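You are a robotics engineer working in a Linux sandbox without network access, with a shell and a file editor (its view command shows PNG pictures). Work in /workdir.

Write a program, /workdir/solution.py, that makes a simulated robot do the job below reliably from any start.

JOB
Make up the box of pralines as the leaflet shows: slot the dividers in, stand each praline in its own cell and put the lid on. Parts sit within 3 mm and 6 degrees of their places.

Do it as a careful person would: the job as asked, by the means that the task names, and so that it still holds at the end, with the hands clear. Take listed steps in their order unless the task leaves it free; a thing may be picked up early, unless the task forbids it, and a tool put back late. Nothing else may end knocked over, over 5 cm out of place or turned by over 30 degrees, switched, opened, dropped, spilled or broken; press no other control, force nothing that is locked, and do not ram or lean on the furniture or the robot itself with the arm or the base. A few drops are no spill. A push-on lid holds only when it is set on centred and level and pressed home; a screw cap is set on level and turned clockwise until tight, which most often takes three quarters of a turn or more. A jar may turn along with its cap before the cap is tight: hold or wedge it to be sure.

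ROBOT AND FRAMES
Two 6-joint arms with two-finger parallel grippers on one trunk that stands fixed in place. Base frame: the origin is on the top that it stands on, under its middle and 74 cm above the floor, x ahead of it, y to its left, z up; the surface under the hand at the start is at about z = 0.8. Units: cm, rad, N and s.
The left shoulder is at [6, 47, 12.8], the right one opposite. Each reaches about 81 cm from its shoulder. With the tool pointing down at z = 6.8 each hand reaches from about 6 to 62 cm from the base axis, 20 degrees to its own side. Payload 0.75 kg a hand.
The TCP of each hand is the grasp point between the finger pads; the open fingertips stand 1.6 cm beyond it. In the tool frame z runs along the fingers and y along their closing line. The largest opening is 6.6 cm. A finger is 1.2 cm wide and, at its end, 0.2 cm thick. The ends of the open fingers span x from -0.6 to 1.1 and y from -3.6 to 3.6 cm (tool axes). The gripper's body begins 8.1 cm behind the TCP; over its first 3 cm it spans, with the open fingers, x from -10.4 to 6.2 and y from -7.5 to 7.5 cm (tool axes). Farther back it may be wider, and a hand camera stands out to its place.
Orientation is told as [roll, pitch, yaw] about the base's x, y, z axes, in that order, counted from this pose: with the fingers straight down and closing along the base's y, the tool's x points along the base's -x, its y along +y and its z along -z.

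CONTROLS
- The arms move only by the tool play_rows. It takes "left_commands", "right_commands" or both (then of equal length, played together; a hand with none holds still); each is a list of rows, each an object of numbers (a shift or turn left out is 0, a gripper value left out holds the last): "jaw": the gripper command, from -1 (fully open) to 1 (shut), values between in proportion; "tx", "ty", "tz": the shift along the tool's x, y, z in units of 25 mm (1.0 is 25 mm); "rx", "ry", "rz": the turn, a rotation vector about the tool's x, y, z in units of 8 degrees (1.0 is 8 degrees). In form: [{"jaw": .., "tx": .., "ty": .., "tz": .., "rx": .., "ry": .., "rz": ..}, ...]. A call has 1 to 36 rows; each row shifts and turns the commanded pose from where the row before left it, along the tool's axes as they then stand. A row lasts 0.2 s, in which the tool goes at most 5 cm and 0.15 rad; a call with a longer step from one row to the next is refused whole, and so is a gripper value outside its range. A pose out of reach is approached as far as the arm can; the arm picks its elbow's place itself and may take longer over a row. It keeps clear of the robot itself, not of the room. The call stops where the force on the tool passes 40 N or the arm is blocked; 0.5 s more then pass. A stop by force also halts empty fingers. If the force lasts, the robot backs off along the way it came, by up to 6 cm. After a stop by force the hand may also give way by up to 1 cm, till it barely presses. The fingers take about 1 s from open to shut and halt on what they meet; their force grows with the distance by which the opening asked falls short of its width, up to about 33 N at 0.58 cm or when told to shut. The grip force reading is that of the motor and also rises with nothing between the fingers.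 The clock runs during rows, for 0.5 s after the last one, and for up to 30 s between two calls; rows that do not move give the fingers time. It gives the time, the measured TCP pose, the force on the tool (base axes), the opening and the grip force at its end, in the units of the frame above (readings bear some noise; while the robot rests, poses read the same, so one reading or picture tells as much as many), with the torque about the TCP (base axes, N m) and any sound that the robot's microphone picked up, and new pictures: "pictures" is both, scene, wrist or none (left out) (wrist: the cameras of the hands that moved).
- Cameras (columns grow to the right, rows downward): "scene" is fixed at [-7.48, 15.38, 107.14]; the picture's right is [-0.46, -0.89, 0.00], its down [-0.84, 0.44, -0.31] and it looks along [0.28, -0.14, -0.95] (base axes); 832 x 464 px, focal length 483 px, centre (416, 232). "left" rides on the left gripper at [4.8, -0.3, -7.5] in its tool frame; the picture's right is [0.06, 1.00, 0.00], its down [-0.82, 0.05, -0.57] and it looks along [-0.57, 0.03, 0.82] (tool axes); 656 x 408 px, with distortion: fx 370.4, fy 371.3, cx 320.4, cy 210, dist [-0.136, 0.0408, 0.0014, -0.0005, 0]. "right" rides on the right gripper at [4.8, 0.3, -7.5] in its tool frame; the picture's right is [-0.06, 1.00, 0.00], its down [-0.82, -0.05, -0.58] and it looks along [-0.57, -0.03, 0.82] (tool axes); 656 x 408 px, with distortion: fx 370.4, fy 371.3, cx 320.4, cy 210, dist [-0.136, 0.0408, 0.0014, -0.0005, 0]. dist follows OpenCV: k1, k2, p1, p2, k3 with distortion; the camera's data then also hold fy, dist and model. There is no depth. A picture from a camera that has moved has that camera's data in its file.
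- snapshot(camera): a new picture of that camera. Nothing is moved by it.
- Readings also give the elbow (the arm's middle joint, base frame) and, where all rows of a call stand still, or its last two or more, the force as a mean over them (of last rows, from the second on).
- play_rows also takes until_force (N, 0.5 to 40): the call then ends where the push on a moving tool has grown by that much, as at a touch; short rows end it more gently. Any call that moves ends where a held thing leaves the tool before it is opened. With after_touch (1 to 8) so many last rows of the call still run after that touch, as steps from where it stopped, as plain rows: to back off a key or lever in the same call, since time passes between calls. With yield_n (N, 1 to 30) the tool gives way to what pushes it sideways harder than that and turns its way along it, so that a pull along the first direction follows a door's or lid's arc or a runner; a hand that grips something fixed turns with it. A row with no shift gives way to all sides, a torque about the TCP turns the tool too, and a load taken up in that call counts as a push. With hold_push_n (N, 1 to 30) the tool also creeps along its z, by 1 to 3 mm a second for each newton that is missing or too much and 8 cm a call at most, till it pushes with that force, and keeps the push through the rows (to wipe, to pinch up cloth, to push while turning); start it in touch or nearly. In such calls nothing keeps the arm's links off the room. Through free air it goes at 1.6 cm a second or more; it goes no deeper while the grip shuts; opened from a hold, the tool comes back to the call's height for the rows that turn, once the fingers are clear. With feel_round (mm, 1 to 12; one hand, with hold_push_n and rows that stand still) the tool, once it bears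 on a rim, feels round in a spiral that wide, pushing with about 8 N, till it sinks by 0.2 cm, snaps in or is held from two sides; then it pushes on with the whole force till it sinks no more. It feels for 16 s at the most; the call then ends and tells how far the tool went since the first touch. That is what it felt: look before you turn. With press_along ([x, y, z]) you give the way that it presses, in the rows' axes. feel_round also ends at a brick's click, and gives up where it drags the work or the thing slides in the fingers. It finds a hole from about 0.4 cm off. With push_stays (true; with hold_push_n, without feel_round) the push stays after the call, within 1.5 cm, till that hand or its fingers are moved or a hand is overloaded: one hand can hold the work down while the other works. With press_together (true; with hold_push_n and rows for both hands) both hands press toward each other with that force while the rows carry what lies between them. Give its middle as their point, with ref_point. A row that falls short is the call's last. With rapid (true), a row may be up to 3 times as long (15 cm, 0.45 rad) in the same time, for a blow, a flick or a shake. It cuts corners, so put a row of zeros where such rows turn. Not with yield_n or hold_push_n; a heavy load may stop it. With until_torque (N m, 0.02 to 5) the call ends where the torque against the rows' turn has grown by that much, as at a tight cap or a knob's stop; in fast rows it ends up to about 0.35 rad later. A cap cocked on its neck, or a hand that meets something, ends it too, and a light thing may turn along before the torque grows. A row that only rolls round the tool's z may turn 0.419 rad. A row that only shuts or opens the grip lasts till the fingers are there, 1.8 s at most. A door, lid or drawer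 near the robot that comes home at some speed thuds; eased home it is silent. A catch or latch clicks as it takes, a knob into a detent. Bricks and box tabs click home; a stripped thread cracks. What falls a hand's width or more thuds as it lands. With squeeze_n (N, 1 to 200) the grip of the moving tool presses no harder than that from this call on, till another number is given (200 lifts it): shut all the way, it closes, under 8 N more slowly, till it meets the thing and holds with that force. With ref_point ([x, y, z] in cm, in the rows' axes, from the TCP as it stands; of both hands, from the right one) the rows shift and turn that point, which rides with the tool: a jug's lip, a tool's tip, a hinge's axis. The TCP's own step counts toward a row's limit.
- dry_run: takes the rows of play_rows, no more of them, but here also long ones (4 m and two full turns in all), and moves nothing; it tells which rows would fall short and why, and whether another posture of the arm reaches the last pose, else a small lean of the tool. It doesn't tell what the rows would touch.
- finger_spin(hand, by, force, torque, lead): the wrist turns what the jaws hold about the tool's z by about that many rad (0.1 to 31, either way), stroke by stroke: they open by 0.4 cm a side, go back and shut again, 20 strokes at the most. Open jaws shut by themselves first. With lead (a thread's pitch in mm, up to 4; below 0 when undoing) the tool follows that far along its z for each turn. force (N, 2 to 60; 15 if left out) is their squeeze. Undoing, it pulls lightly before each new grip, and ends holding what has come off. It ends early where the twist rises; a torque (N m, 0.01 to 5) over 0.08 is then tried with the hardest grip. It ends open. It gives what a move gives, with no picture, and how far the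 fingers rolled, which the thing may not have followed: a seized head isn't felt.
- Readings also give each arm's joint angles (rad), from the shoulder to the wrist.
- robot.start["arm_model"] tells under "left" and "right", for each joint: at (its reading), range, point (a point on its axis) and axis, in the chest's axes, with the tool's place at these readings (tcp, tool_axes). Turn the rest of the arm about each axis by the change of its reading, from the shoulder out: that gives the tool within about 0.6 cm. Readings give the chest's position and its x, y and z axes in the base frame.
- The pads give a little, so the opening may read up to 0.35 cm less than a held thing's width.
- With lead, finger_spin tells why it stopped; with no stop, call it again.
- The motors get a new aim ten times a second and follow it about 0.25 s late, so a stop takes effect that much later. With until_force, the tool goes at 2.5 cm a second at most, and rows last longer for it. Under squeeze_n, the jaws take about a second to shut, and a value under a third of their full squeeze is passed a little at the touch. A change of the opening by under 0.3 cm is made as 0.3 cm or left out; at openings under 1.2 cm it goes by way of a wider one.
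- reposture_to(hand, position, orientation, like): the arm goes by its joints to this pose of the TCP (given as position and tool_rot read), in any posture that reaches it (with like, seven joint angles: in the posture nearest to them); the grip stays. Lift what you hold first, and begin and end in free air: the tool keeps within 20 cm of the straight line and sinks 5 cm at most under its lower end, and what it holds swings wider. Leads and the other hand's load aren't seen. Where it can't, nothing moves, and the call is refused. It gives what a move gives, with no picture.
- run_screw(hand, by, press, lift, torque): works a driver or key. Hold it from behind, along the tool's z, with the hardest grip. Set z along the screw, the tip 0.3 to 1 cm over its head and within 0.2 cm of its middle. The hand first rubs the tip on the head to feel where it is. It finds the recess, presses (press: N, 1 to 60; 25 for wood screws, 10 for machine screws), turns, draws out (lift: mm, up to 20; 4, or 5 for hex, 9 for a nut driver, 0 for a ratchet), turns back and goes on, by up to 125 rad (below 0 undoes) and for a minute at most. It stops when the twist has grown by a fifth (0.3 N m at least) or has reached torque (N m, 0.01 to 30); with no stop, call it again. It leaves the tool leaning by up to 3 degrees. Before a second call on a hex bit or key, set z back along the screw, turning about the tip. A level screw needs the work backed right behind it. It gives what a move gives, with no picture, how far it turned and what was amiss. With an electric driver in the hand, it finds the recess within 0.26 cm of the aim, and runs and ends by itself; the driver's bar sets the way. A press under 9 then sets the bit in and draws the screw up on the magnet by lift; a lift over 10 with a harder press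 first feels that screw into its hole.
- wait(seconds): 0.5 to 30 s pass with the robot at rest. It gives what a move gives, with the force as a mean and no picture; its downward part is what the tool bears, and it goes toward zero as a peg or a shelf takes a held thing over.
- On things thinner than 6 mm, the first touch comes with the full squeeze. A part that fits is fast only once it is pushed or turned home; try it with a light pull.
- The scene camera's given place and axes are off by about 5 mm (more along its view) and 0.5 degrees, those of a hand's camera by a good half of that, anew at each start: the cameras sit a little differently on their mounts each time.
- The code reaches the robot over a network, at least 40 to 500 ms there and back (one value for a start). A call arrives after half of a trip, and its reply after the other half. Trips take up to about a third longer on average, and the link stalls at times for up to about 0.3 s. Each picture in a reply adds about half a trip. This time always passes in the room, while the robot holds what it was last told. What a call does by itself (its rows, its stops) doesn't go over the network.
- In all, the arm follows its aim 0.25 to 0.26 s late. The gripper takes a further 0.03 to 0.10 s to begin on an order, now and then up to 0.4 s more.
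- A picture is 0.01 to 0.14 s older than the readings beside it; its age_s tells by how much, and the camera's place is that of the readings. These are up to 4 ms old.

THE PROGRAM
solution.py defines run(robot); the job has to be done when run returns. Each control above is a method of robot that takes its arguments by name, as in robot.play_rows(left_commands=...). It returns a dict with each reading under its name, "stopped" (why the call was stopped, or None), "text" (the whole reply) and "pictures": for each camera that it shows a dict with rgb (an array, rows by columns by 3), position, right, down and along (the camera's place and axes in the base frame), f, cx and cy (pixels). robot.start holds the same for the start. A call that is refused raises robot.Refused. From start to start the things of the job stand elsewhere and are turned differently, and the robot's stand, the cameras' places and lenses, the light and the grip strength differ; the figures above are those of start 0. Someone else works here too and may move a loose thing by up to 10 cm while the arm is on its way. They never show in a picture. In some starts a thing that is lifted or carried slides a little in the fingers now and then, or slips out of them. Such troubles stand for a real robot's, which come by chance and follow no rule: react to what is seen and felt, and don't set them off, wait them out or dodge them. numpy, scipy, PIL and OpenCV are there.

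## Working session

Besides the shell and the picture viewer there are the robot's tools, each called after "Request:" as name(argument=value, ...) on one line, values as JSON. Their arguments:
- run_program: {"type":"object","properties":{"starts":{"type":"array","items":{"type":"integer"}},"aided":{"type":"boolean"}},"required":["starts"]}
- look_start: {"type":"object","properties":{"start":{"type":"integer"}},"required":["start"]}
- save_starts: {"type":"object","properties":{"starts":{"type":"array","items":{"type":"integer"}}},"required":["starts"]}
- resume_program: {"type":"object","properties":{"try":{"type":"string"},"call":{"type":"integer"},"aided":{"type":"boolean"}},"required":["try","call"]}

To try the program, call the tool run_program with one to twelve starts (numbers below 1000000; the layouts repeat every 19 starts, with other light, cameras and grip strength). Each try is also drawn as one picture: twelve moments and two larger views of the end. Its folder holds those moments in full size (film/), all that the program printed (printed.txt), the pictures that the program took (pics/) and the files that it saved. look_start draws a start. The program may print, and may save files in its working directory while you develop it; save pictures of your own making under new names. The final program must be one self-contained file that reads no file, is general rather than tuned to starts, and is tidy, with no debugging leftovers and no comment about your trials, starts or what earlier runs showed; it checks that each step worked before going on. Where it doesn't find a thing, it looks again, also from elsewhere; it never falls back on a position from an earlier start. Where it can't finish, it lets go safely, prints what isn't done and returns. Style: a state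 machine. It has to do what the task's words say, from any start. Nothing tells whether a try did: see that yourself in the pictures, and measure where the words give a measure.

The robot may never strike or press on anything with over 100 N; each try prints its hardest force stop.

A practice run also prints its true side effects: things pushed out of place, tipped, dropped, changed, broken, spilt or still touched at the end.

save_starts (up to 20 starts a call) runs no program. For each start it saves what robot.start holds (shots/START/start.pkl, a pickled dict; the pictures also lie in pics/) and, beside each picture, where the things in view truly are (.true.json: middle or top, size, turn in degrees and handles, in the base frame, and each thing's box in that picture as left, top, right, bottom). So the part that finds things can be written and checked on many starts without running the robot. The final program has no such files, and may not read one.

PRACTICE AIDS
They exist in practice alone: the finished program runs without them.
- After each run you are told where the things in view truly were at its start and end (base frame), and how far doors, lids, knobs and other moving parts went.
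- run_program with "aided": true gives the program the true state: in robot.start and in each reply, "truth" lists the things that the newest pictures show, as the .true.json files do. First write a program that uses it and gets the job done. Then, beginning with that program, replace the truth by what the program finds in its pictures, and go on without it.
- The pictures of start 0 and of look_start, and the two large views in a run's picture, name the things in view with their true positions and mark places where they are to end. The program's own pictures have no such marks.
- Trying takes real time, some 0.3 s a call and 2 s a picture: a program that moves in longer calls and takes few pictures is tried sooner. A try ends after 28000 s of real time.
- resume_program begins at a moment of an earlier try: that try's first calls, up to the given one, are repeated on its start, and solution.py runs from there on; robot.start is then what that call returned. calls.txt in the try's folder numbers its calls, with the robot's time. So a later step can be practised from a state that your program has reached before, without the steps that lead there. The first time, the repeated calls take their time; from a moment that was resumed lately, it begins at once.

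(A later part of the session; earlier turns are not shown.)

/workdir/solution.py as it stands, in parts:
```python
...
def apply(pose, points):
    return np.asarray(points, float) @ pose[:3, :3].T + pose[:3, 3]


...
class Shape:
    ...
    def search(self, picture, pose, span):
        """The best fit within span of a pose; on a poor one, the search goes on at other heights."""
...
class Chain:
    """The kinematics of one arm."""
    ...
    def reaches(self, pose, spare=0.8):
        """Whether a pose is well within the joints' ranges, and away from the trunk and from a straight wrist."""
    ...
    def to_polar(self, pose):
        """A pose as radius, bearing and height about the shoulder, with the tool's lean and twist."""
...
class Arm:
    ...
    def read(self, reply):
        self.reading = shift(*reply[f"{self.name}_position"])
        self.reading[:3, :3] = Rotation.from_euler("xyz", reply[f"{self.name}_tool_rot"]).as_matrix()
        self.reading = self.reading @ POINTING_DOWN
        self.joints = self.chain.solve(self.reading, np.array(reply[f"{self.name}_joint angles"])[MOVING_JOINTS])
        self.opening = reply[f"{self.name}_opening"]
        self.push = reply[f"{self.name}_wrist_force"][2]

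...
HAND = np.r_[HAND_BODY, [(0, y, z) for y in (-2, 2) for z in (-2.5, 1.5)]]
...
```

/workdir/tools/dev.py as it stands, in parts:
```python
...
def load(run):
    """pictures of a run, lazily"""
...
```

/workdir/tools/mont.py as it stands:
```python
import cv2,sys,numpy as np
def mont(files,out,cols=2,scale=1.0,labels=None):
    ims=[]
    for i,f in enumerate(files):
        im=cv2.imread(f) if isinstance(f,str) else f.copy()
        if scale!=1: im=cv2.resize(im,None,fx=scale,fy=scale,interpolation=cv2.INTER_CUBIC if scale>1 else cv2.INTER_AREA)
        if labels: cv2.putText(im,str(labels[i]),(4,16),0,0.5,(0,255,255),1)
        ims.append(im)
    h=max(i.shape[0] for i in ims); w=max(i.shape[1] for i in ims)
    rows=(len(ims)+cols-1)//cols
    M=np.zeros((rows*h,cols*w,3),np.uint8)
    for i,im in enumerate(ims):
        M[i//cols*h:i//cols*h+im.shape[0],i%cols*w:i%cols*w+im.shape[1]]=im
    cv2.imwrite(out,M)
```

Request:
resume_program(try="029_start38001", call=10)

```text
start 38001: the program ran to its end; ended at 84 s after 1200 calls; force stops 0; side effects: none; picture: runs/035_start38001/film.png
truly, at the start (base frame, cm): long divider middle [10.9, 26.0, 1.7], turned -90.0 degrees; long divider middle [13.7, 26.0, 1.7], turned -90.0 degrees; short divider middle [16.5, 26.0, 1.7], turned -90.0 degrees; short divider middle [19.3, 26.0, 1.7], turned -90.0 degrees; short divider middle [22.1, 26.0, 1.7], turned -90.0 degrees; dark praline middle [36.3, -1.3, 1.2], turned -9.0 degrees; dark praline middle [6.1, -9.8, 1.2], turned 120.0 degrees; dark praline middle [24.8, -22.0, 2.6], turned 162.0 degrees; dark praline middle [35.2, -40.3, 1.2], turned -82.0 degrees; cherry praline middle [17.0, -34.1, 2.7], turned -167.0 degrees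; cherry praline middle [39.0, -7.0, 1.3], turned -176.0 degrees; cherry praline middle [9.2, -28.2, 1.3], turned -84.0 degrees; cherry praline middle [33.6, -17.7, 1.3], turned 120.0 degrees; pistachio praline middle [39.1, -23.4, 1.2], turned 131.0 degrees; pistachio praline middle [6.8, -16.7, 1.2], turned 10.0 degrees; layered praline middle [1.8, -23.1, 1.2], turned -84.0 degrees
truly, at the end (base frame, cm): long divider middle [10.9, 26.0, 1.7], turned -90.0 degrees; long divider middle [13.7, 26.0, 1.7], turned -90.0 degrees; short divider middle [16.5, 26.0, 1.7], turned -90.0 degrees; short divider middle [19.3, 26.0, 1.7], turned -90.0 degrees; short divider middle [22.1, 26.0, 1.7], turned -90.0 degrees; dark praline middle [36.3, -1.3, 1.2], turned -9.0 degrees; dark praline middle [6.1, -9.8, 1.2], turned 120.0 degrees; dark praline middle [24.8, -22.0, 2.6], turned 162.0 degrees; dark praline middle [35.2, -40.3, 1.2], turned -82.0 degrees; cherry praline middle [17.0, -34.1, 2.7], turned -167.0 degrees; cherry praline middle [39.0, -7.0, 1.3], turned -176.0 degrees; cherry praline middle [9.2, -28.2, 1.3], turned -84.0 degrees; cherry praline middle [33.6, -17.7, 1.3], turned 120.0 degrees; pistachio praline middle [39.1, -23.4, 1.2], turned 131.0 degrees; pistachio praline middle [6.8, -16.7, 1.2], turned 10.0 degrees; layered praline middle [1.8, -23.1, 1.2], turned -84.0 degrees
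```

```bash
cd /workdir && cp solution_029.py solution.py && cp runs/035_start38001/probe.pkl probe2.pkl && cat > /tmp/an3.py <<'E'
exec(open('/workdir/tools/dev.py').read())
import re,collections
out,model,chest=pickle.load(open('/workdir/probe2.pkl','rb'))
ch={n:Chain(model[n],np.array(chest)) for n in model}
why=collections.Counter();B=[];OK=[]
def feats(c,p):
    w=apply(p,c.wrist)-c.shoulder;b=apply(p,HAND);r=np.linalg.norm((b-c.shoulder)[:,:2],axis=1)
    return np.r_[np.hypot(*w[:2]),np.linalg.norm(w),w[2],r.min(),b[r.argmin(),2],c.to_polar(p)]
for name,poses,text in out:
    m=re.search(r'row (\d+): ([^;]+); short by ([\d.]+) cm',text)
    c=ch[name]
    if m:
        k=int(m.group(1))-1;why[(m.group(2),k>3)]+=1
        if k>3: B.append((m.group(2)[:18],c.reaches(poses[k]),feats(c,poses[k]),name,poses[k]))
    else: why[text[:30]]+=1
print(why)
for kind in set(b[0] for b in B):
    F=np.array([b[2] for b in B if b[0]==kind]);print(kind,len(F));print(np.percentile(F[:,:6],[0,5,50,95,100],axis=0))
bad=[b for b in B if b[1] and b[2][3]>7.8]
print(len(bad))
for b in sorted(bad,key=lambda b:-b[2][3])[:30]: print(b[0],b[2])
pickle.dump(B,open('/tmp/B.pkl','wb'))
E
python /tmp/an3.py
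```

```text
Counter({("the arm would meet the robot's body", True): 805, 'every row is in reach': 269, ('joint 5 at its end (1 is at the shoulder)', True): 108, ("the arm can't take that pose from this posture", True): 13, ('joint 1 at its end (1 is at the shoulder)', True): 4, ('joint 1, 5 at its end (1 is at the shoulder)', True): 1})
the arm can't take 13
[[ 0.11 18.64 18.62  0.04 17.06  5.  ]
 [ 0.18 18.83 18.83  0.12 19.18  5.54]
 [ 0.82 25.06 25.04  0.77 30.66  7.72]
 [ 1.57 33.98 33.98  1.56 43.6  11.34]
 [ 1.77 37.03 37.01  1.74 43.82 11.34]]
joint 5 at its end 108
[[ 2.37 21.64 21.5   0.05 23.49  5.  ]
 [ 2.66 26.59 25.69  0.26 29.83  5.  ]
 [ 9.48 34.79 33.32  0.96 38.77  7.62]
 [17.18 39.18 37.65  3.42 50.08 11.34]
 [18.89 40.02 38.65  5.18 55.41 11.34]]
joint 1 at its end 4
[[ 0.71 24.83 23.4   0.24 22.48  7.62]
 [ 1.35 25.55 24.2   0.24 23.18  7.72]
 [ 6.01 32.19 31.59  0.39 37.73  8.61]
 [ 8.13 36.16 36.1   0.55 52.03 11.17]
 [ 8.32 36.4  36.39  0.55 52.69 11.56]]
joint 1, 5 at its  1
[[ 6.14 35.04 34.5   0.26 51.84  5.66]
 [ 6.14 35.04 34.5   0.26 51.84  5.66]
 [ 6.14 35.04 34.5   0.26 51.84  5.66]
 [ 6.14 35.04 34.5   0.26 51.84  5.66]
 [ 6.14 35.04 34.5   0.26 51.84  5.66]]
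the arm would meet 805
[[ 1.01 11.44  5.51  0.02  4.01  5.  ]
 [ 4.96 15.31  7.67  0.44 10.88  5.91]
 [14.29 21.32 14.3   4.28 18.74 13.16]
 [22.63 25.77 22.04  9.81 30.91 17.69]
 [25.61 27.73 26.13 12.88 43.49 21.41]]
174
the arm would meet [21.22 22.78  8.26 12.88 13.9  21.41  2.14  5.56 -0.65 -0.21  1.88]
the arm would meet [25.32 27.6  11.   11.71  7.06 13.16  0.85  8.23  0.23  0.64 -0.34]
the arm would meet [25.61 26.73  7.65 11.66  4.01 13.16  0.84  5.16  0.24  0.66 -0.36]
the arm would meet [25.46 27.73 11.   11.58  7.33 13.16 -0.85  8.48  0.27  0.64 -0.4 ]
the arm would meet [25.09 26.48  8.46 11.48 15.75 14.06 -0.26  5.55  0.39  0.54 -0.63]
the arm would meet [24.14 26.37 10.61 11.45 15.69 13.16 -0.13  7.05  0.24  0.56 -0.4 ]
the arm would meet [19.83 20.83  6.37 11.22 12.41 19.5  -0.49  3.37  0.63 -0.19  1.28]
the arm would meet [24.17 25.1   6.75 11.12 13.74 13.16  0.11  3.54  0.33  0.55 -0.55]
the arm would meet [24.37 25.9   8.77 11.04 15.45 14.06  0.75  5.26  0.36  0.5  -0.63]
the arm would meet [24.91 26.86 10.04 11.02 16.15 12.25  0.47  7.39 -0.    0.69  0.  ]
the arm would meet [23.67 27.   12.98 10.96 17.8  12.88  1.36  9.2  -0.2   0.56  0.34]
the arm would meet [22.7  24.96 10.38 10.81 14.34 13.16 -0.07  5.89  0.21  0.48 -0.41]
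the arm would meet [18.74 20.26  7.72 10.76  9.39 18.59 -0.05  2.08  0.39 -0.07 -1.76]
the arm would meet [20.04 21.    6.3  10.67 14.48 18.59 -0.29  3.45  0.66 -0.14  1.36]
the arm would meet [24.08 25.77  9.18 10.58 14.62 12.22  1.59  5.93 -0.07  0.63  0.11]
the arm would meet [22.11 25.15 11.99 10.52 17.23 13.16  0.79  7.16  0.19  0.45 -0.41]
the arm would meet [22.57 26.42 13.74 10.51 17.44 13.16  0.1   9.05 -0.15  0.48  0.29]
the arm would meet [18.02 19.65  7.83 10.5  11.35 19.5  -0.48  2.43  0.39 -0.16  1.18]
the arm would meet [20.42 21.2   5.7  10.49 11.24 18.12  1.18  2.51  0.64 -0.08  1.44]
the arm would meet [23.61 24.66  7.1  10.43 12.21 12.25  0.07  3.56 -0.13  0.6   0.21]
the arm would meet [19.08 21.03  8.85 10.41 15.14 18.12  2.09  3.97 -0.48 -0.07  1.72]
the arm would meet [19.   19.88  5.85 10.4   8.65 18.59  0.84  2.25 -0.59 -0.16  1.85]
the arm would meet [24.56 26.59 10.18 10.39 17.25 14.97  0.38  7.05 -0.49  0.42  0.87]
the arm would meet [23.86 26.01 10.34 10.29 16.91 14.06  0.29  6.72 -0.4   0.46  0.71]
the arm would meet [18.58 19.86  7.01 10.29 12.57 18.59  0.76  3.    0.55 -0.17  1.27]
the arm would meet [22.61 24.17  8.54 10.28 14.31 13.16  0.75  4.17 -0.27  0.47  0.52]
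the arm would meet [23.18 24.43  7.7  10.27 12.51 12.25 -0.37  3.91 -0.15  0.57  0.26]
the arm would meet [22.83 25.25 10.79 10.26 14.73 12.88 -1.84  6.28  0.05  0.52 -0.1 ]
the arm would meet [18.02 19.27  6.83 10.23 10.4  20.09  1.61  4.25 -0.61 -0.33  2.06]
the arm would meet [24.5  27.22 11.87 10.2  19.15 14.97  0.72  8.95 -0.53  0.4   0.92]
```

```bash
cd /workdir && ls && wc -l src/*.py && cat src/40_arm.py
```

```text
build.py
close.pkl
exp
exp1.py
exp2.py
exp3.py
exp4.py
exp5.py
lying.pkl
o1
o2
o3
o4
pics
probe1.pkl
probe2.pkl
room_021_start117.pkl
room_021_start120.pkl
room_021_start125.pkl
room_021_start132.pkl
runs
shots
solution.py
solution_029.py
src
src_019
src_026b
src_027
src_028
src_029
start0
t1.py
t10.py
t11.py
t12.py
t13.py
t14.py
t15.py
t16.py
t17.py
t18.py
t19.py
t2.py
t20.py
t21.py
t22.py
t23.py
t24.py
t25.py
t26.py
t27.py
t28.py
t29.py
t3.py
t30.py
t31.py
t32.py
t33.py
t34.py
t35.py
t36.py
t37.py
t38.py
t39.py
t4.py
t40.py
t41.py
t5.py
t50.py
t51.py
t52.py
t6.py
t60.py
t61.py
t62.py
t63.py
t64.py
t65.py
t66.py
t67.py
t68.py
t69.py
t7.py
t70.py
t71.py
t72.py
t73.py
t74.py
t8.py
t80.py
t81.py
t9.py
tools
v
   102 src/10_geometry.py
    50 src/15_debug.py
   201 src/20_picture.py
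   216 src/30_shapes.py
   278 src/35_pralines.py
   265 src/40_arm.py
    45 src/50_calibration.py
   166 src/60_room.py
   155 src/70_planning.py
   634 src/90_job.py
  2112 total
# ---------------------------------------------------------------- arms

MOVING_JOINTS = [0, 1, 3, 4, 5, 6]
FRICTION = np.array([2.7, 11, 5, 3, 3, 2.5]) / 1000  # how far each joint trails its command
SAG = np.array([0, 15, 5, 0, 0, 0]) / 1000  # how far its load draws it off
WIDEST, HARDEST = 6.6, 200  # the largest opening and squeeze
TRUNK_RADIUS = 3.5
ROW_UNITS = np.repeat([2.5, np.radians(8)], 3)
# About where each camera sits in the frame of its tool, as a shift and a rotation vector.
MOUNTS = {"left": np.array([4.625, -0.19, -7.629, -0.49, -0.462, 1.46]),
          "right": np.array([4.688, 0.236, -7.522, -0.469, -0.499, 1.574])}


class Chain:
    """The kinematics of one arm."""

    def __init__(self, model, chest):
        self.home = np.array(model["at"])[MOVING_JOINTS]
        self.points = np.array(model["point"])[MOVING_JOINTS] + chest
        self.axes = unit(np.array(model["axis"])[MOVING_JOINTS])
        self.tool = shift(*(chest + model["tcp"]))
        self.tool[:3, :3] = Rotation.from_matrix(np.array(model["tool_axes"]).T).as_matrix()
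        self.shoulder = self.points[1]
        self.wrist = apply(invert(self.tool), self.points[4])
        self.upper_arm, self.forearm = np.linalg.norm(np.diff(self.points[[1, 2, 4]], axis=0), axis=1)

    def links(self, joints):
        """How each link has moved from where it was at the start."""
        links = [np.eye(4)]
        for point, axis, angle in zip(self.points, self.axes, joints - self.home):
            link = turn(*(axis * angle))
            link[:3, 3] = point - link[:3, :3] @ point
            links.append(links[-1] @ link)
        return np.array(links[1:])

    def pose(self, joints):
        return self.links(joints)[-1] @ self.tool

    def jacobian(self, joints):
        links = self.links(joints)
        axes = np.einsum("nij,nj->ni", links[:, :3, :3], self.axes)
        points = np.einsum("nij,nj->ni", links[:, :3, :3], self.points) + links[:, :3, 3]
        return np.r_[np.cross(axes, (links[-1] @ self.tool)[:3, 3] - points).T, axes.T]

    def solve(self, pose, joints):
        """The joint angles next to the given ones that put the tool at pose."""
        for _ in range(25):
            jacobian, error = self.jacobian(joints), difference(pose, self.pose(joints))
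            step = np.linalg.solve(jacobian.T @ jacobian + 1e-5 * np.eye(6), jacobian.T @ error)
            joints = joints + step * 0.4 / max(0.4, np.abs(step).max())
            if np.abs(step).max() < 1e-4:
                break
        return joints

    def slack(self, pose):
        """How far the arm is from being stretched out with the tool at pose."""
        return self.upper_arm + self.forearm - np.linalg.norm(apply(pose, self.wrist) - self.shoulder)

    def trunk_gap(self, pose):
        """How far the hand keeps in front of the trunk, or on its own side of it."""
        points = apply(pose, HAND)[:, :2] * [1, np.sign(self.shoulder[1])]
        return np.linalg.norm(points.clip(0), axis=1).min() - TRUNK_RADIUS

    def reaches(self, pose, spare=0.8):
        """Whether a pose is well within the joints' ranges, and away from the trunk and from a straight wrist."""
        wrist = apply(pose, self.wrist) - self.shoulder
        length, outward = np.linalg.norm(wrist), unit(wrist * [1, 1, 0])
        if length > self.upper_arm + self.forearm - spare or wrist @ outward < 10 or self.trunk_gap(pose) < 1.3:
            return False
        pitch = np.arcsin(wrist[2] / length) - np.arccos(
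            (length ** 2 + self.forearm ** 2 - self.upper_arm ** 2) / (2 * length * self.forearm))
        forearm = np.cos(pitch) * outward + np.sin(pitch) * UP
        bend_axis = np.cross(forearm, pose[:3, 2])
        return (0.3 < np.arccos(forearm @ pose[:3, 2]) < 2.08 and bend_axis @ np.cross(UP, outward) > 0.15
                and unit(bend_axis) @ pose[:3, 1] > -0.9)

    def to_polar(self, pose):
        """A pose as radius, bearing and height about the shoulder, with the tool's lean and twist."""
        place = pose[:3, 3] - self.shoulder * [1, 1, 0]
        facing = turn(z=-bearing(place)) @ pose
        axis = np.cross(-UP, facing[:3, 2])
        lean = unit(axis) * np.arccos(np.clip(-facing[2, 2], -1, 1))
        twist = bearing(-(turn(*-lean) @ facing)[:3, 0])
        return np.array([np.hypot(*place[:2]), bearing(place), place[2], lean[0], lean[1], twist])

    def from_polar(self, polar):
        radius, angle, height, lean_x, lean_y, twist = polar
        return (on_table(*self.shoulder[:2], angle) @ shift(radius, 0, height) @ turn(lean_x, lean_y)
                @ turn(z=twist) @ POINTING_DOWN)


class Arm:
    """One arm, moved by true poses: its joint errors and the lag from friction are made up for."""

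    def __init__(self, robot, name):
        self.robot, self.name = robot, name
        self.side = 1 if name == "left" else -1
        self.chain = Chain(robot.start["arm_model"][name], np.array(robot.start["chest position"]))
        self.joint_errors = np.zeros(6)
        self.read(robot.start)
        self.command = self.joints
        self.ways = np.zeros(6)
        self.mount = to_pose(MOUNTS[name])
        self.room = None
        self.taken_at = None  # where the fingers shut on what they hold

    def read(self, reply):
        self.reading = shift(*reply[f"{self.name}_position"])
        self.reading[:3, :3] = Rotation.from_euler("xyz", reply[f"{self.name}_tool_rot"]).as_matrix()
        self.reading = self.reading @ POINTING_DOWN
        self.joints = self.chain.solve(self.reading, np.array(reply[f"{self.name}_joint angles"])[MOVING_JOINTS])
        self.opening = reply[f"{self.name}_opening"]
        self.push = reply[f"{self.name}_wrist_force"][2]
        self.grip_force = reply[f"{self.name}_grip_force"]  #D
        self.reply = reply  #D

    @property
    def pose(self):
        return self.chain.pose(self.joints + self.joint_errors)

    def play(self, rows, **options):
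        for first in range(0, len(rows), 36):
            try:
                reply = self.robot.play_rows(**{f"{self.name}_commands": rows[first:first + 36]}, **options)
            except self.robot.Refused as refusal:
                self.command = self.joints
                raise Setback(f"a move of the {self.name} arm was refused: {refusal}")
            self.read(reply)
            stop = reply["stopped"] or reply.get(f"{self.name} hand out of reach, approached as far as the arm can")
            if stop:
                self.command = self.joints
                if "left the tool" in stop:
                    self.taken_at = None
                raise Setback(f"the {self.name} arm was stopped: {stop}")

    def joints_for(self, pose):
        """The readings at which the tool is truly at a pose."""
        return self.chain.solve(pose, self.joints + self.joint_errors) - self.joint_errors

    def command_for(self, joints, ways):
        """The command under which the joints, moving in the given ways, come to these angles."""
        load = np.hypot(*(apply(self.chain.pose(joints), self.chain.wrist) - self.chain.shoulder)[:2]) / 42
        return joints - SAG * [0, load, 1, 1, 1, 1] + ways * FRICTION * [1, load, 1, 1, 1, 1]

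    def rows_to(self, command):
        """Take up a new command, and give the rows that lead to it from the last one."""
        step = to_vector(invert(self.chain.pose(self.command)) @ self.chain.pose(command)) / ROW_UNITS
        pieces = int(max(np.linalg.norm(step[:3]) / 1.9, np.linalg.norm(step[3:]))) + 1
        self.command = command
        return [dict(zip(("tx", "ty", "tz", "rx", "ry", "rz"), (step / pieces).tolist()))] * pieces

    def follow(self, path, trust=0.7):
        """Go through joint angles, and put a share of what is missed at the end down to drift of the command."""
        rows, last, ways = [], self.joints, np.zeros(6)
        for joints in path:
            change = joints - last
            moving = np.abs(change) > np.where(change * self.ways < 0, 0.001 + 0.35 * FRICTION, 0.0015)
            self.ways = np.where(moving, np.sign(change), self.ways)
            ways, last = np.where(moving, self.ways, ways), np.where(moving, joints, last)
            rows += self.rows_to(np.where(ways != 0, self.command_for(joints, ways), self.command))
        self.play(rows + [{}])
        if trust:
            LAGS.append((self.name, self.joints.copy(), ways, self.joints - path[-1], len(rows), STATE["tag"]))  #D
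            self.command = np.clip(self.command + trust * np.abs(ways) * (self.joints - path[-1]),
                                   self.command_for(self.joints, -1.5), self.command_for(self.joints, 1.5))

    def move(self, *goals, speed=2.5, **options):
        """Go along straight lines through poses, at speed cm a row, easing into the last."""
        path, pose, joints = [], self.pose, self.joints + self.joint_errors
        for goal in goals:
            change = difference(goal, pose)
            count = int(np.ceil(max(np.linalg.norm(change[:3]) / speed, np.linalg.norm(change[3:]) / 0.1, 1)))
            shares = np.arange(1, count + 1) / count
            if goal is goals[-1]:
                shares = np.r_[shares[:-1], 1 - 0.4 / count, 1 - 0.12 / count, 1]
            for share in shares:
                joints = self.chain.solve(self.within_reach(nudge(pose, share * change)), joints)
                path.append(joints - self.joint_errors)
            pose = goal
        self.follow(path, **options)

    def travel(self, goal, height, speed=3.5, load=()):
        """Swing round the shoulder to a pose, no lower on the way than height.

        load are points of a wide thing in the tool's frame, which is kept level and clear.
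        """
        start, end = (self.chain.to_polar(pose) for pose in (self.pose, goal))
        corners = [start.copy(), end.copy()]
        for corner in corners:
            corner[2] = max(corner[2], height)
        count = int(np.ceil(np.abs((corners[1] - corners[0]) / [3, 0.06, 3, 0.08, 0.08, 0.1]).max() * 3.5 / speed))
        poses = [self.off_trunk(self.chain.from_polar(polar)) for polar in np.linspace(*corners, count + 1)]
        for pose in poses if len(load) else ():
            pose[:3, :3] = (turn(z=bearing(pose[:3, 1]) - bearing(goal[:3, 1])) @ goal)[:3, :3]
        if self.room:
            poses = [self.room.make_way(pose, load) for pose in poses]
        self.move(*poses[int(start[2] >= height):len(poses) - int(end[2] >= height)], goal, speed=speed * 1.3)

    def approach(self, goal, tolerance=0.07, tries=5, origin=2.3 * UP):
        """Come to a pose from a little way off, again and again, until the tool is close enough to it.

        Every joint runs in over some way, so that it is known on which side its friction leaves it.
        """
        target = self.joints_for(goal)
        straight = self.joints_for(self.within_reach(shift(*origin) @ goal)) - target
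        run_up = np.where(straight < 0, -1, 1) * np.maximum(np.abs(straight), 0.008)
        shares = (1, 1, 1, 0.7, 0.45, 0.2, 0) if np.linalg.norm(origin) < 1.5 else (1, 1, 0.7, 0.45, 0.25, 0.1, 0)
        for count in range(tries):
            way_back = [target + share * straight for share in (0.3, 0.6, 1)] if count else []
            self.follow(way_back + [target + share * run_up for share in shares], 1.4 / (2 + count))
            error = difference(goal, self.pose)
            if np.abs(error * [1, 1, 0.4, 4, 4, 8]).max() < tolerance * (1 + 0.15 * count):
                break
        note("  approach", count + 1, error * np.repeat([10, 57.3], 3))  #D
        self.check_arrival(goal, 0.8)

    def bear_down(self, force):
        """Lower the command bit by bit until the tool pushes down with a force."""
        for _ in range(4):
            if self.push < force:
                lower = self.chain.solve(shift(z=-0.25) @ self.chain.pose(self.command), self.command)
                self.play(self.rows_to(lower) + [{}])

    def check_arrival(self, goal, tolerance):
        if np.linalg.norm(difference(goal, self.pose)[:3]) > tolerance:
            self.command = self.joints
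            raise Setback(f"the {self.name} hand did not get to its place")

    def viewpoint(self, target, gap, twist=0.0, lean=0.0):
        """A pose from which the camera looks at a place, twisted and leant from looking outward."""
        pose = tool_at((0, 0, 0), bearing(target - self.chain.shoulder) + twist, lean)
        camera = pose @ self.mount
        return self.within_reach(self.off_trunk(shift(*(target - camera[:3, 3] - gap * camera[:3, 2])) @ pose), 1.5)

    def within_reach(self, pose, spare=0.4):
        """The pose, drawn level towards the shoulder as far as needed."""
        inward = unit((self.chain.shoulder - apply(pose, self.chain.wrist)) * [1, 1, 0])
        for _ in range(5):
            pose = shift(*(inward * max(0.0, spare - self.chain.slack(pose)))) @ pose
        return pose

    def off_trunk(self, pose):
        """The pose, drawn ahead and to the arm's own side as far as needed to keep well off the trunk."""
        for _ in range(5):
            lack = max(0.0, 2.5 - self.chain.trunk_gap(pose))
            pose = shift(0.7 * lack, 0.7 * lack * self.side) @ pose
        return pose

    def open_to(self, width):
        self.taken_at = None
        self.play([{"jaw": float(np.clip(1 - 2 * width / WIDEST, -1, 1))}])

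    def squeeze(self, force):
        self.play([{"jaw": 1.0}], squeeze_n=force)
        self.taken_at = self.pose

    def lift_off(self):
        """Draw the open fingers straight up and out."""
        self.move(shift(z=0.8) @ self.pose, shift(z=3.5) @ self.pose, speed=0.6, trust=0)

    def look(self):
        picture = Picture(self.robot.snapshot(camera=self.name)["pictures"][self.name], self)  #D
        record(picture)  #D
        return picture  #D
        return Picture(self.robot.snapshot(camera=self.name)["pictures"][self.name], self)
```

```bash
cd /workdir && cat /tmp/an3.py; ls -la probe*.pkl
```

```text
exec(open('/workdir/tools/dev.py').read())
import re,collections
out,model,chest=pickle.load(open('/workdir/probe2.pkl','rb'))
ch={n:Chain(model[n],np.array(chest)) for n in model}
why=collections.Counter();B=[];OK=[]
def feats(c,p):
    w=apply(p,c.wrist)-c.shoulder;b=apply(p,HAND);r=np.linalg.norm((b-c.shoulder)[:,:2],axis=1)
    return np.r_[np.hypot(*w[:2]),np.linalg.norm(w),w[2],r.min(),b[r.argmin(),2],c.to_polar(p)]
for name,poses,text in out:
    m=re.search(r'row (\d+): ([^;]+); short by ([\d.]+) cm',text)
    c=ch[name]
    if m:
        k=int(m.group(1))-1;why[(m.group(2),k>3)]+=1
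        if k>3: B.append((m.group(2)[:18],c.reaches(poses[k]),feats(c,poses[k]),name,poses[k]))
    else: why[text[:30]]+=1
print(why)
for kind in set(b[0] for b in B):
    F=np.array([b[2] for b in B if b[0]==kind]);print(kind,len(F));print(np.percentile(F[:,:6],[0,5,50,95,100],axis=0))
bad=[b for b in B if b[1] and b[2][3]>7.8]
print(len(bad))
for b in sorted(bad,key=lambda b:-b[2][3])[:30]: print(b[0],b[2])
pickle.dump(B,open('/tmp/B.pkl','wb'))
-rw-r--r-- 1 agent agent 4161547 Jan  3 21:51 probe1.pkl
-rw-r--r-- 1 agent agent 5777874 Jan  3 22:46 probe2.pkl
```

```bash
cd /workdir && cat src/60_room.py src/70_planning.py
```

```text
# ---------------------------------------------------------------- keeping clear

HAND_BODY = np.array([*product(np.linspace(-10.4, 6.2, 6), np.linspace(-7.5, 7.5, 5), (-8.1, -11.1)),
                      *product((-5, 0, 5), (-5, 0, 5), (-15, -19, -23)),
                      *product((-2.9, 1.8), (-6.5, 0, 6.5), (-5.5,)), (6.5, 0, -6.0)])
HAND = np.r_[HAND_BODY, [(0, y, z) for y in (-2, 2) for z in (-2.5, 1.5)]]
FINGER_END = np.array([(x, y, 1.55 - back) for back in (0, 0.15, 0.3, 0.5, 0.75, 1, 1.5, 2.2, 3)
                       for x in (-0.38 - 0.3 * back, 0.22, 0.8 + 0.19 * back) for y in (0, 0.2 + 0.44 * back)])
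TIPS = shift(0.22, 0, 1.55)  # the middle of the fingertips in the tool's frame
LEAFLET_LEAN, LEAFLET_WIDTH = np.radians(33), 41
POSTS = np.array([(0, 0, TRUNK_RADIUS), (6, 47, 6.5), (6, -47, 6.5)])  # x, y and radius of trunk and arms' feet


def finger_points(opening):
    """Points that the ends of both fingers pass as they close on a praline, in the tool's frame."""
    halves = np.arange(opening / 2, 0.7, -0.17)
    return np.concatenate([(FINGER_END + [0, half, 0]) * [1, side, 1] for half in halves for side in (1, -1)])


def gap_between_hands(one, other):
    return np.linalg.norm(apply(one, HAND)[:, None] - apply(other, HAND), axis=2).min()


def on_map(chart, places):
    return sample(chart, ((np.asarray(places)[..., :2] - MAP[0, 0, :2]) / MAP_STEP)[..., ::-1])


def distances_to(mask):
    return MAP_STEP * cv2.distanceTransform((~mask).astype(np.uint8), cv2.DIST_L2, 5)


def distinct(things):
    """The things without those that lie where an earlier one does."""
    kept = []
    for thing in things:
        if all(distance(thing.place, other.place) > 2.2 for other in kept):
            kept.append(thing)
    return kept


def surest(things):
    return distinct(sorted(things, key=lambda thing: -thing.merit))


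class Room:
    """The table as seen in a set of pictures: where it is bare, and where the slab, the leaflet and the wall are."""

    def __init__(self, pictures, box):
        self.box, self.bow = box, None
        self.mishaps = []  # the poses of a tool in which it has failed to take a thing
        views = [(picture.arm, *picture.from_above(0.7)) for picture in pictures]
        bare, known = np.zeros((2, *MAP.shape[:2]), bool)
        for arm, rgb, seen in views:
            same_camera = np.concatenate([np.log(own[mask] + 4) for owner, own, mask in views if owner is arm])
            usual = min(np.median(same_camera @ [1, -1, 0]), -0.06)
            logs = cv2.GaussianBlur(np.log(rgb + 4), (0, 0), 0.8)
            redness, yellowness = logs @ [1, -1, 0], logs @ [0, 1, -1]
            bare |= seen & (redness < usual + 0.05) & (yellowness < 0.5) & (yellowness > 0)
            known |= seen
        bulky = cv2.morphologyEx((known & ~bare).astype(np.uint8), cv2.MORPH_OPEN, np.ones((17, 17), np.uint8)) > 0
        self.gaps = distances_to(bulky) - distances_to(~bulky)
        self.elbow_room = distances_to(bulky | ~known)
        self.far_end = MAP[bare.sum(1) > 60, 0, 0].max()
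        self.leaflet = self.find_leaflet()
        self.debug = bare, known, bulky  #D

    def find_leaflet(self):
        """The pose of the middle of the leaflet's foot, from the strip of table that it covers behind the box."""
        probes = lattice((2, 1), (LEAFLET_WIDTH / 2 + 2, 1), (0, 1)) + [0.5, 0.5, 0]
        weights = np.where((probes[:, 0] > 0) & (np.abs(probes[:, 1]) < LEAFLET_WIDTH / 2), 1, -1)
        places = lattice((10, 0.7), (16, 1), (0.28, 0.04)) + [24, 0, 0]
        trials = np.array([self.box @ on_table(*place) for place in places])
        covered = on_map(self.gaps, probes @ trials[:, :3, :3].swapaxes(1, 2) + trials[:, None, :3, 3]) < 0
        return trials[(covered @ weights).argmax()]

    def is_open(self, place):
        """Whether a loose thing may stand at a place, rather than it being part of the leaflet or of the wall."""
        x, y, _ = apply(invert(self.leaflet), place)
        return (x < -0.5 or abs(y) > LEAFLET_WIDTH / 2 + 1) and place[0] < self.far_end

    def at_box(self, place):
        """Whether a place is over the box or its holder."""
        return (np.abs(apply(invert(self.box), place))[:2] < (9.2, 11.2)).all()

    def is_free(self, points, margin):
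        """Whether points keep off the leaflet, the wall and the robot's posts."""
        x, y, z = apply(invert(self.leaflet), points).T
        in_front = z * np.sin(LEAFLET_LEAN) - x * np.cos(LEAFLET_LEAN)
        by_leaflet = (in_front < margin) & (np.abs(y) < LEAFLET_WIDTH / 2 + margin) & (z < 26)
        by_posts = np.linalg.norm(points[:, None, :2] - POSTS[:, :2], axis=2) < POSTS[:, 2] + margin
        return not (by_leaflet.any() or by_posts.any() or points[:, 0].max() > self.far_end - margin)

    def is_clear(self, tool, margin=1.3):
        """Whether a hand keeps clear of the table, of bulky things and of all that stands up from it."""
        body = apply(tool, HAND_BODY)
        too_low = body[:, 2] < margin + RIM * (on_map(self.gaps, body) < 2.5)
        return not too_low.any() and self.is_free(np.r_[body, apply(tool, [(0, -4, 1.6), (0, 4, 1.6)])], margin)

    def mishaps_near(self, tool):
        return sum(np.exp(-np.sum((difference(tool, pose) / np.repeat([2, 0.4], 3)) ** 2)) for pose in self.mishaps)

    def make_way(self, tool, load):
        """A pose on a hand's way, raised over the lid and drawn inward until the hand and its load are clear."""
        if self.bow is not None and distance(tool[:3, 3], self.bow) < 14:
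            tool = shift(z=max(0, 11 - tool[2, 3])) @ tool
        for _ in range(20):
            if self.is_clear(tool, 1.0) and (not len(load) or self.is_free(apply(tool, load), 3.0)):
                break
            tool = shift(0.6 * np.sign(self.box[0, 3] - tool[0, 3]), 0, 0.2) @ tool
        return tool

    def finger_room(self, tool, opening, others=()):
        """The least gap between the open hand and the table, the slab, the box and other pralines."""
        points = apply(tool, finger_points(opening))
        x, y, z = apply(invert(self.box), points).T
        to_walls = np.minimum(np.abs(wrap(x - PITCH / 2, PITCH)), np.abs(wrap(y, PITCH))) - 0.11
        gap = np.min([points[:, 2], np.maximum(on_map(self.gaps, points), points[:, 2] - SLAB),
                      np.max([to_walls, z - RIM, np.abs(x) - 6.6, np.abs(y) - 8.6], 0)])
        for part, radius in ((points, 1.6), (apply(tool, HAND_BODY), 3.0)) if others else ():
            gap = min(gap, np.linalg.norm(part[:, None] - [other.place for other in others], axis=2).min() - radius)
        return gap

    def least_rise(self, tool, opening):
        """How much a tool has to be raised for its fingers to fit."""
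        return next((z for z in np.arange(0, 2, 0.05) if self.finger_room(shift(z=z) @ tool, opening) > 0.02), 2)

    def free_places(self, things):
        """Places on the bare table in front of the trunk, and how far each is from the nearest thing."""
        places = MAP[::6, ::6].reshape(-1, 3)
        places = places[(places[:, 0] > 3) & (np.linalg.norm(places, axis=1) > 18)]
        room = on_map(self.elbow_room, places)
        for thing in things:
            radius = 11.5 if thing.kind is LID else 1.5
            room = np.minimum(room, np.linalg.norm((places - thing.place)[:, :2], axis=1) - radius)
        return places[room > 2.7], room[room > 2.7]

    def is_empty(self, cell, pictures):
        """Whether the blue floor of a cell shows in most places that its walls do not hide."""
        floor, blue = apply(self.box, lattice((1.5, 0.25), (1.5, 0.25), (0, 1)) + [*cell, FLOOR]), [True]
        for picture in pictures:
            pixels = picture.pixels(floor[shows_over_walls(picture, floor)])
            blue += list(sample(picture.rgb @ [-1, 0, 1], pixels[sample(picture.clear, pixels) > 0.5]) > 0)
        return np.mean(blue) > 0.5

    def guesses(self, thing):
        """The places along the ray on which a thing was seen at which it could rest."""
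        floors = [0, SLAB, 2.3, 3.2] if self.at_box(thing.place) else [0, SLAB]
        return [thing.on_ray(floor + thing.kind.seat_height - FLOOR) for floor in floors]

    def is_loose(self, blob, picture, seated):
        """Whether a blob may be a loose thing. Pralines at the box count only in pictures that are anchored to it."""
        if blob.kind is LID or not self.at_box(blob.place):
            return self.is_open(blob.place)
        return picture.box is not None and all(
            distance(blob.on_ray(RIM), thing.place) > 1.3 for thing in seated if thing.kind is blob.kind)

    def spot(self, pictures, seated=()):
        """The lid and the pralines, but for those seated in their cells, as they show in pictures; the surest first."""
        found = []
        for picture in pictures:
            blobs = spot_blobs(picture, PRALINES, 1.9) + spot_blobs(picture, [LID], LID_HEIGHT + 1.15)
            for blob in (blob for blob in blobs if self.is_loose(blob, picture, seated)):
                pose, score = fit_from_afar(picture, blob, self.guesses(blob))
                if score > 1.5:
                    found.append(Thing(blob.kind, pose, blob.merit * score, blob.ray))
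        return surest(found)
# ---------------------------------------------------------------- planning

LEANS = np.radians(np.arange(-18, 28, 9))
TIPPING_LEANS = np.radians(np.arange(-36, 43, 6))
GOOD_TURN = np.radians(65)  # a lying praline that is turned by less and not stood up may roll back
GRIP_PLAYS = (2.0, 1.2, 0.6)  # how much wider than a thing the fingers may come down on it


@dataclass(eq=False)
class Plan:
    """An arm's way to move a thing: the tool's pose in the thing's frame, and the pose in which the thing is to end."""
    cost: float
    arm: Arm
    grip: np.ndarray
    opening: float
    goal: np.ndarray
    cell: tuple = None


def cheapest(options):
    return min(options, key=lambda option: option[0], default=(np.inf, None, None))


class Planner:
    """Plans the next move of a thing: to a seat if it can, else upright or nearer by way of the table."""

    def __init__(self, room, arms, thing, others):
        self.room, self.arms, self.thing, self.others = room, arms, thing, others
        self.standing = thing.kind is LID or tilt_of(thing.pose) < UPRIGHT
        self.astray = thing.kind is not LID and room.at_box(thing.place)

    def strain(self, arm, tool):
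        """How awkward a pose is for an arm; infinite where it cannot work."""
        if not (arm.chain.reaches(shift(z=3) @ tool) and arm.chain.reaches(tool) and self.room.is_clear(tool)):
            return np.inf
        cramped = max(0, 3.5 - arm.chain.slack(tool)) + max(0, 4 - arm.chain.trunk_gap(tool))
        bent = np.sum((arm.chain.to_polar(tool)[3:] / [0.3, 0.3, 1.6]) ** 2)
        return bent + 0.7 * cramped + 2 * self.room.mishaps_near(tool)

    def crowding(self, tool, opening):
        return 30 * max(0, 0.7 - self.room.finger_room(tool, opening, self.others)) ** 2

    def tool_on(self, place, yaw, lean):
        """The tool with its fingertips on the thing if its middle is at a place."""
        kind = self.thing.kind
        if self.standing:
            return tool_at(place + (kind.grip_height - kind.body.height / 2) * UP, yaw, lean) @ invert(TIPS)
        return tool_at(place, yaw, lean) @ shift(z=0.4) @ invert(TIPS)

    def fitted(self, tool):
        """How the fingers best fit round the thing, as cost, tool pose and opening; in the box they may stay high."""
        width, options = self.thing.kind.body.width(self.thing.pose, tool[:3, 1]), []
        for play in GRIP_PLAYS:
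            rise = self.room.least_rise(shift(z=-0.1) @ tool, width + play) if self.astray else 0
            raised = shift(z=rise) @ tool
            cost = self.crowding(raised, width + play) + 1.2 * (2 - play) ** 2 + 150 * rise ** 2
            options.append((cost, raised, width + play))
        return cheapest(options)

    def grips(self, arm, lean):
        """The best grip at a lean for each way in which the thing then tilts: cost, tool pose, opening and tilt."""
        pose, found = self.thing.pose, {}
        step = np.pi / 12 if self.thing.kind in ROUND else np.pi / 2
        for yaw in bearing(pose[:3, 0] if self.standing else pose[:3, 2]) + np.arange(0, 2 * np.pi, step):
            tool = self.tool_on(self.thing.place, yaw, lean)
            strain = self.strain(arm, tool)
            if np.isfinite(strain):
                ahead, aside, upward = pose[:3, 2] @ turn(z=yaw)[:3, :3]
                tilt = 0 if self.standing else np.arctan2(ahead, upward) if abs(aside) < 0.3 else np.nan
                cost, tool, opening = self.fitted(tool)
                cost += strain + (0 if self.standing else 150 if self.astray else 3) * abs(aside)
                found.setdefault(str(np.sign(tilt)), []).append((cost, tool, opening, tilt))
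        return [cheapest(options) for options in found.values()]

    def onto_seat(self, arm, tool, seats):
        """The best way to take the thing from a grip to one of some seats, as cost, its pose there and the cell."""
        kind, grip, options = self.thing.kind, invert(self.thing.pose) @ tool, []
        facing = turn(z=np.pi / 2 - bearing(tool[:3, 1])) @ self.thing.pose if kind in ROUND else np.eye(4)
        facing[:3, 3] = 0
        eighths = range(0, 8, 4 if kind is LID else 1 if kind in ROUND else 2)
        for (cell, seat), eighth in product(seats.items(), eighths):
            goal = seat @ turn(z=eighth * np.pi / 4) @ facing
            far_side = 6 - arm.side * np.clip(seat[1, 3] - self.room.box[1, 3], -6, 6)
            cost = self.strain(arm, shift(z=0.5) @ goal @ grip) + 0.3 * (eighth % 2 == 0) + 0.08 * far_side
            options.append((cost, goal, cell))
        return cheapest(options)

    def resting_places(self, arm, seats):
        """The few free places on the table from which the thing is best taken on, each with a cost."""
        def stretch(other, places):
            return np.maximum(np.linalg.norm((places - other.chain.shoulder)[..., :2], axis=-1) - 52, 0) ** 2 / 25

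        places, room = self.room.free_places(self.others)
        costs = 0.03 * np.linalg.norm(places - self.thing.place, axis=1)
        if self.standing:
            ends = np.array([seat[:3, 3] for seat in seats.values()])
            costs += 1.5 * np.maximum(4.5 - room, 0) + stretch(arm, places)
            costs += np.min([stretch(other, places) + stretch(other, ends).min() for other in self.arms], 0)
        else:
            radii = np.linalg.norm((places - arm.chain.shoulder)[:, :2], axis=1)
            costs += 0.7 * np.maximum(11 - room, 0) + (radii - 37) ** 2 / 30
        chosen = []
        for _ in range(10):
            chosen.append((costs.min(), places[costs.argmin()]))
            costs = np.where(np.linalg.norm(places - chosen[-1][1], axis=1) < 3.5, np.inf, costs)
        return chosen

    def onto_table(self, arm, lean, places):
        """The best way to end with a lean at one of some places, with room for a further turn: cost, place, yaw."""
        options = []
        for (cost, place), yaw in product(places, np.arange(0, 2 * np.pi, np.pi / 6)):
            if cost < cheapest(options)[0]:
                tool = self.tool_on(place + 1.3 * UP, yaw, lean)
                cost += self.strain(arm, tool)
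                for roll in (-1.5, 1.5) if tilt_of(self.thing.pose) > 1.4 and np.isfinite(cost) else ():
                    rolled = place + 1.3 * UP + roll * turn(z=yaw)[:3, 0]
                    again = self.tool_on(rolled, yaw, lean - np.copysign(GOOD_TURN, lean))
                    cost += min(15, self.strain(arm, again)) / 2
                options.append((cost + self.crowding(tool, 3.9) if np.isfinite(cost) else cost, place, yaw))
        return cheapest(options)

    def work_left(self, goal):
        """The cost of the tilt that the thing still has at a goal."""
        tilt = 0 if self.standing else tilt_of(goal)
        return 30 * tilt + 20 * (tilt > 0.45 and tilt_of(self.thing.pose) - tilt < GOOD_TURN - 0.02)

    def plans(self, arm, seats):
        thing, places, ends = self.thing, None, {}
        for lean in LEANS if self.standing else TIPPING_LEANS:
            for cost, tool, opening, tilt in self.grips(arm, lean):
                grip = invert(thing.pose) @ tool
                if self.standing and not self.astray:
                    more, goal, cell = self.onto_seat(arm, tool, seats)
                    yield Plan(cost + more, arm, grip, opening, goal, cell)
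                    if more < 3 or thing.kind is LID:
                        continue
                places = places or self.resting_places(arm, seats)
                for end in [lean] if self.standing or np.isnan(tilt) else TIPPING_LEANS:
                    if end not in ends:
                        ends[end] = self.onto_table(arm, end, places)
                    more, place, yaw = ends[end]
                    if np.isfinite(more):
                        goal = tool_at((0, 0, 0), yaw, end) @ invert(grip)
                        goal[:3, 3] = place + thing.kind.body.rest_height(goal) * UP
                        yield Plan(cost + more + 4 + self.work_left(goal), arm, grip, opening, goal)

    def pinches(self, arm, across, opening):
        """Grips on the thing where it stands that close along a bearing."""
        for side, lean in product((-1, 1), LEANS):
            tool = self.tool_on(self.thing.place, across + side * np.pi / 2, lean)
            yield Plan(self.strain(arm, tool), arm, invert(self.thing.pose) @ tool, opening, self.thing.pose)


def best_plan(plans):
    return min((plan for plan in plans if np.isfinite(plan.cost)), key=lambda plan: plan.cost, default=None)
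```

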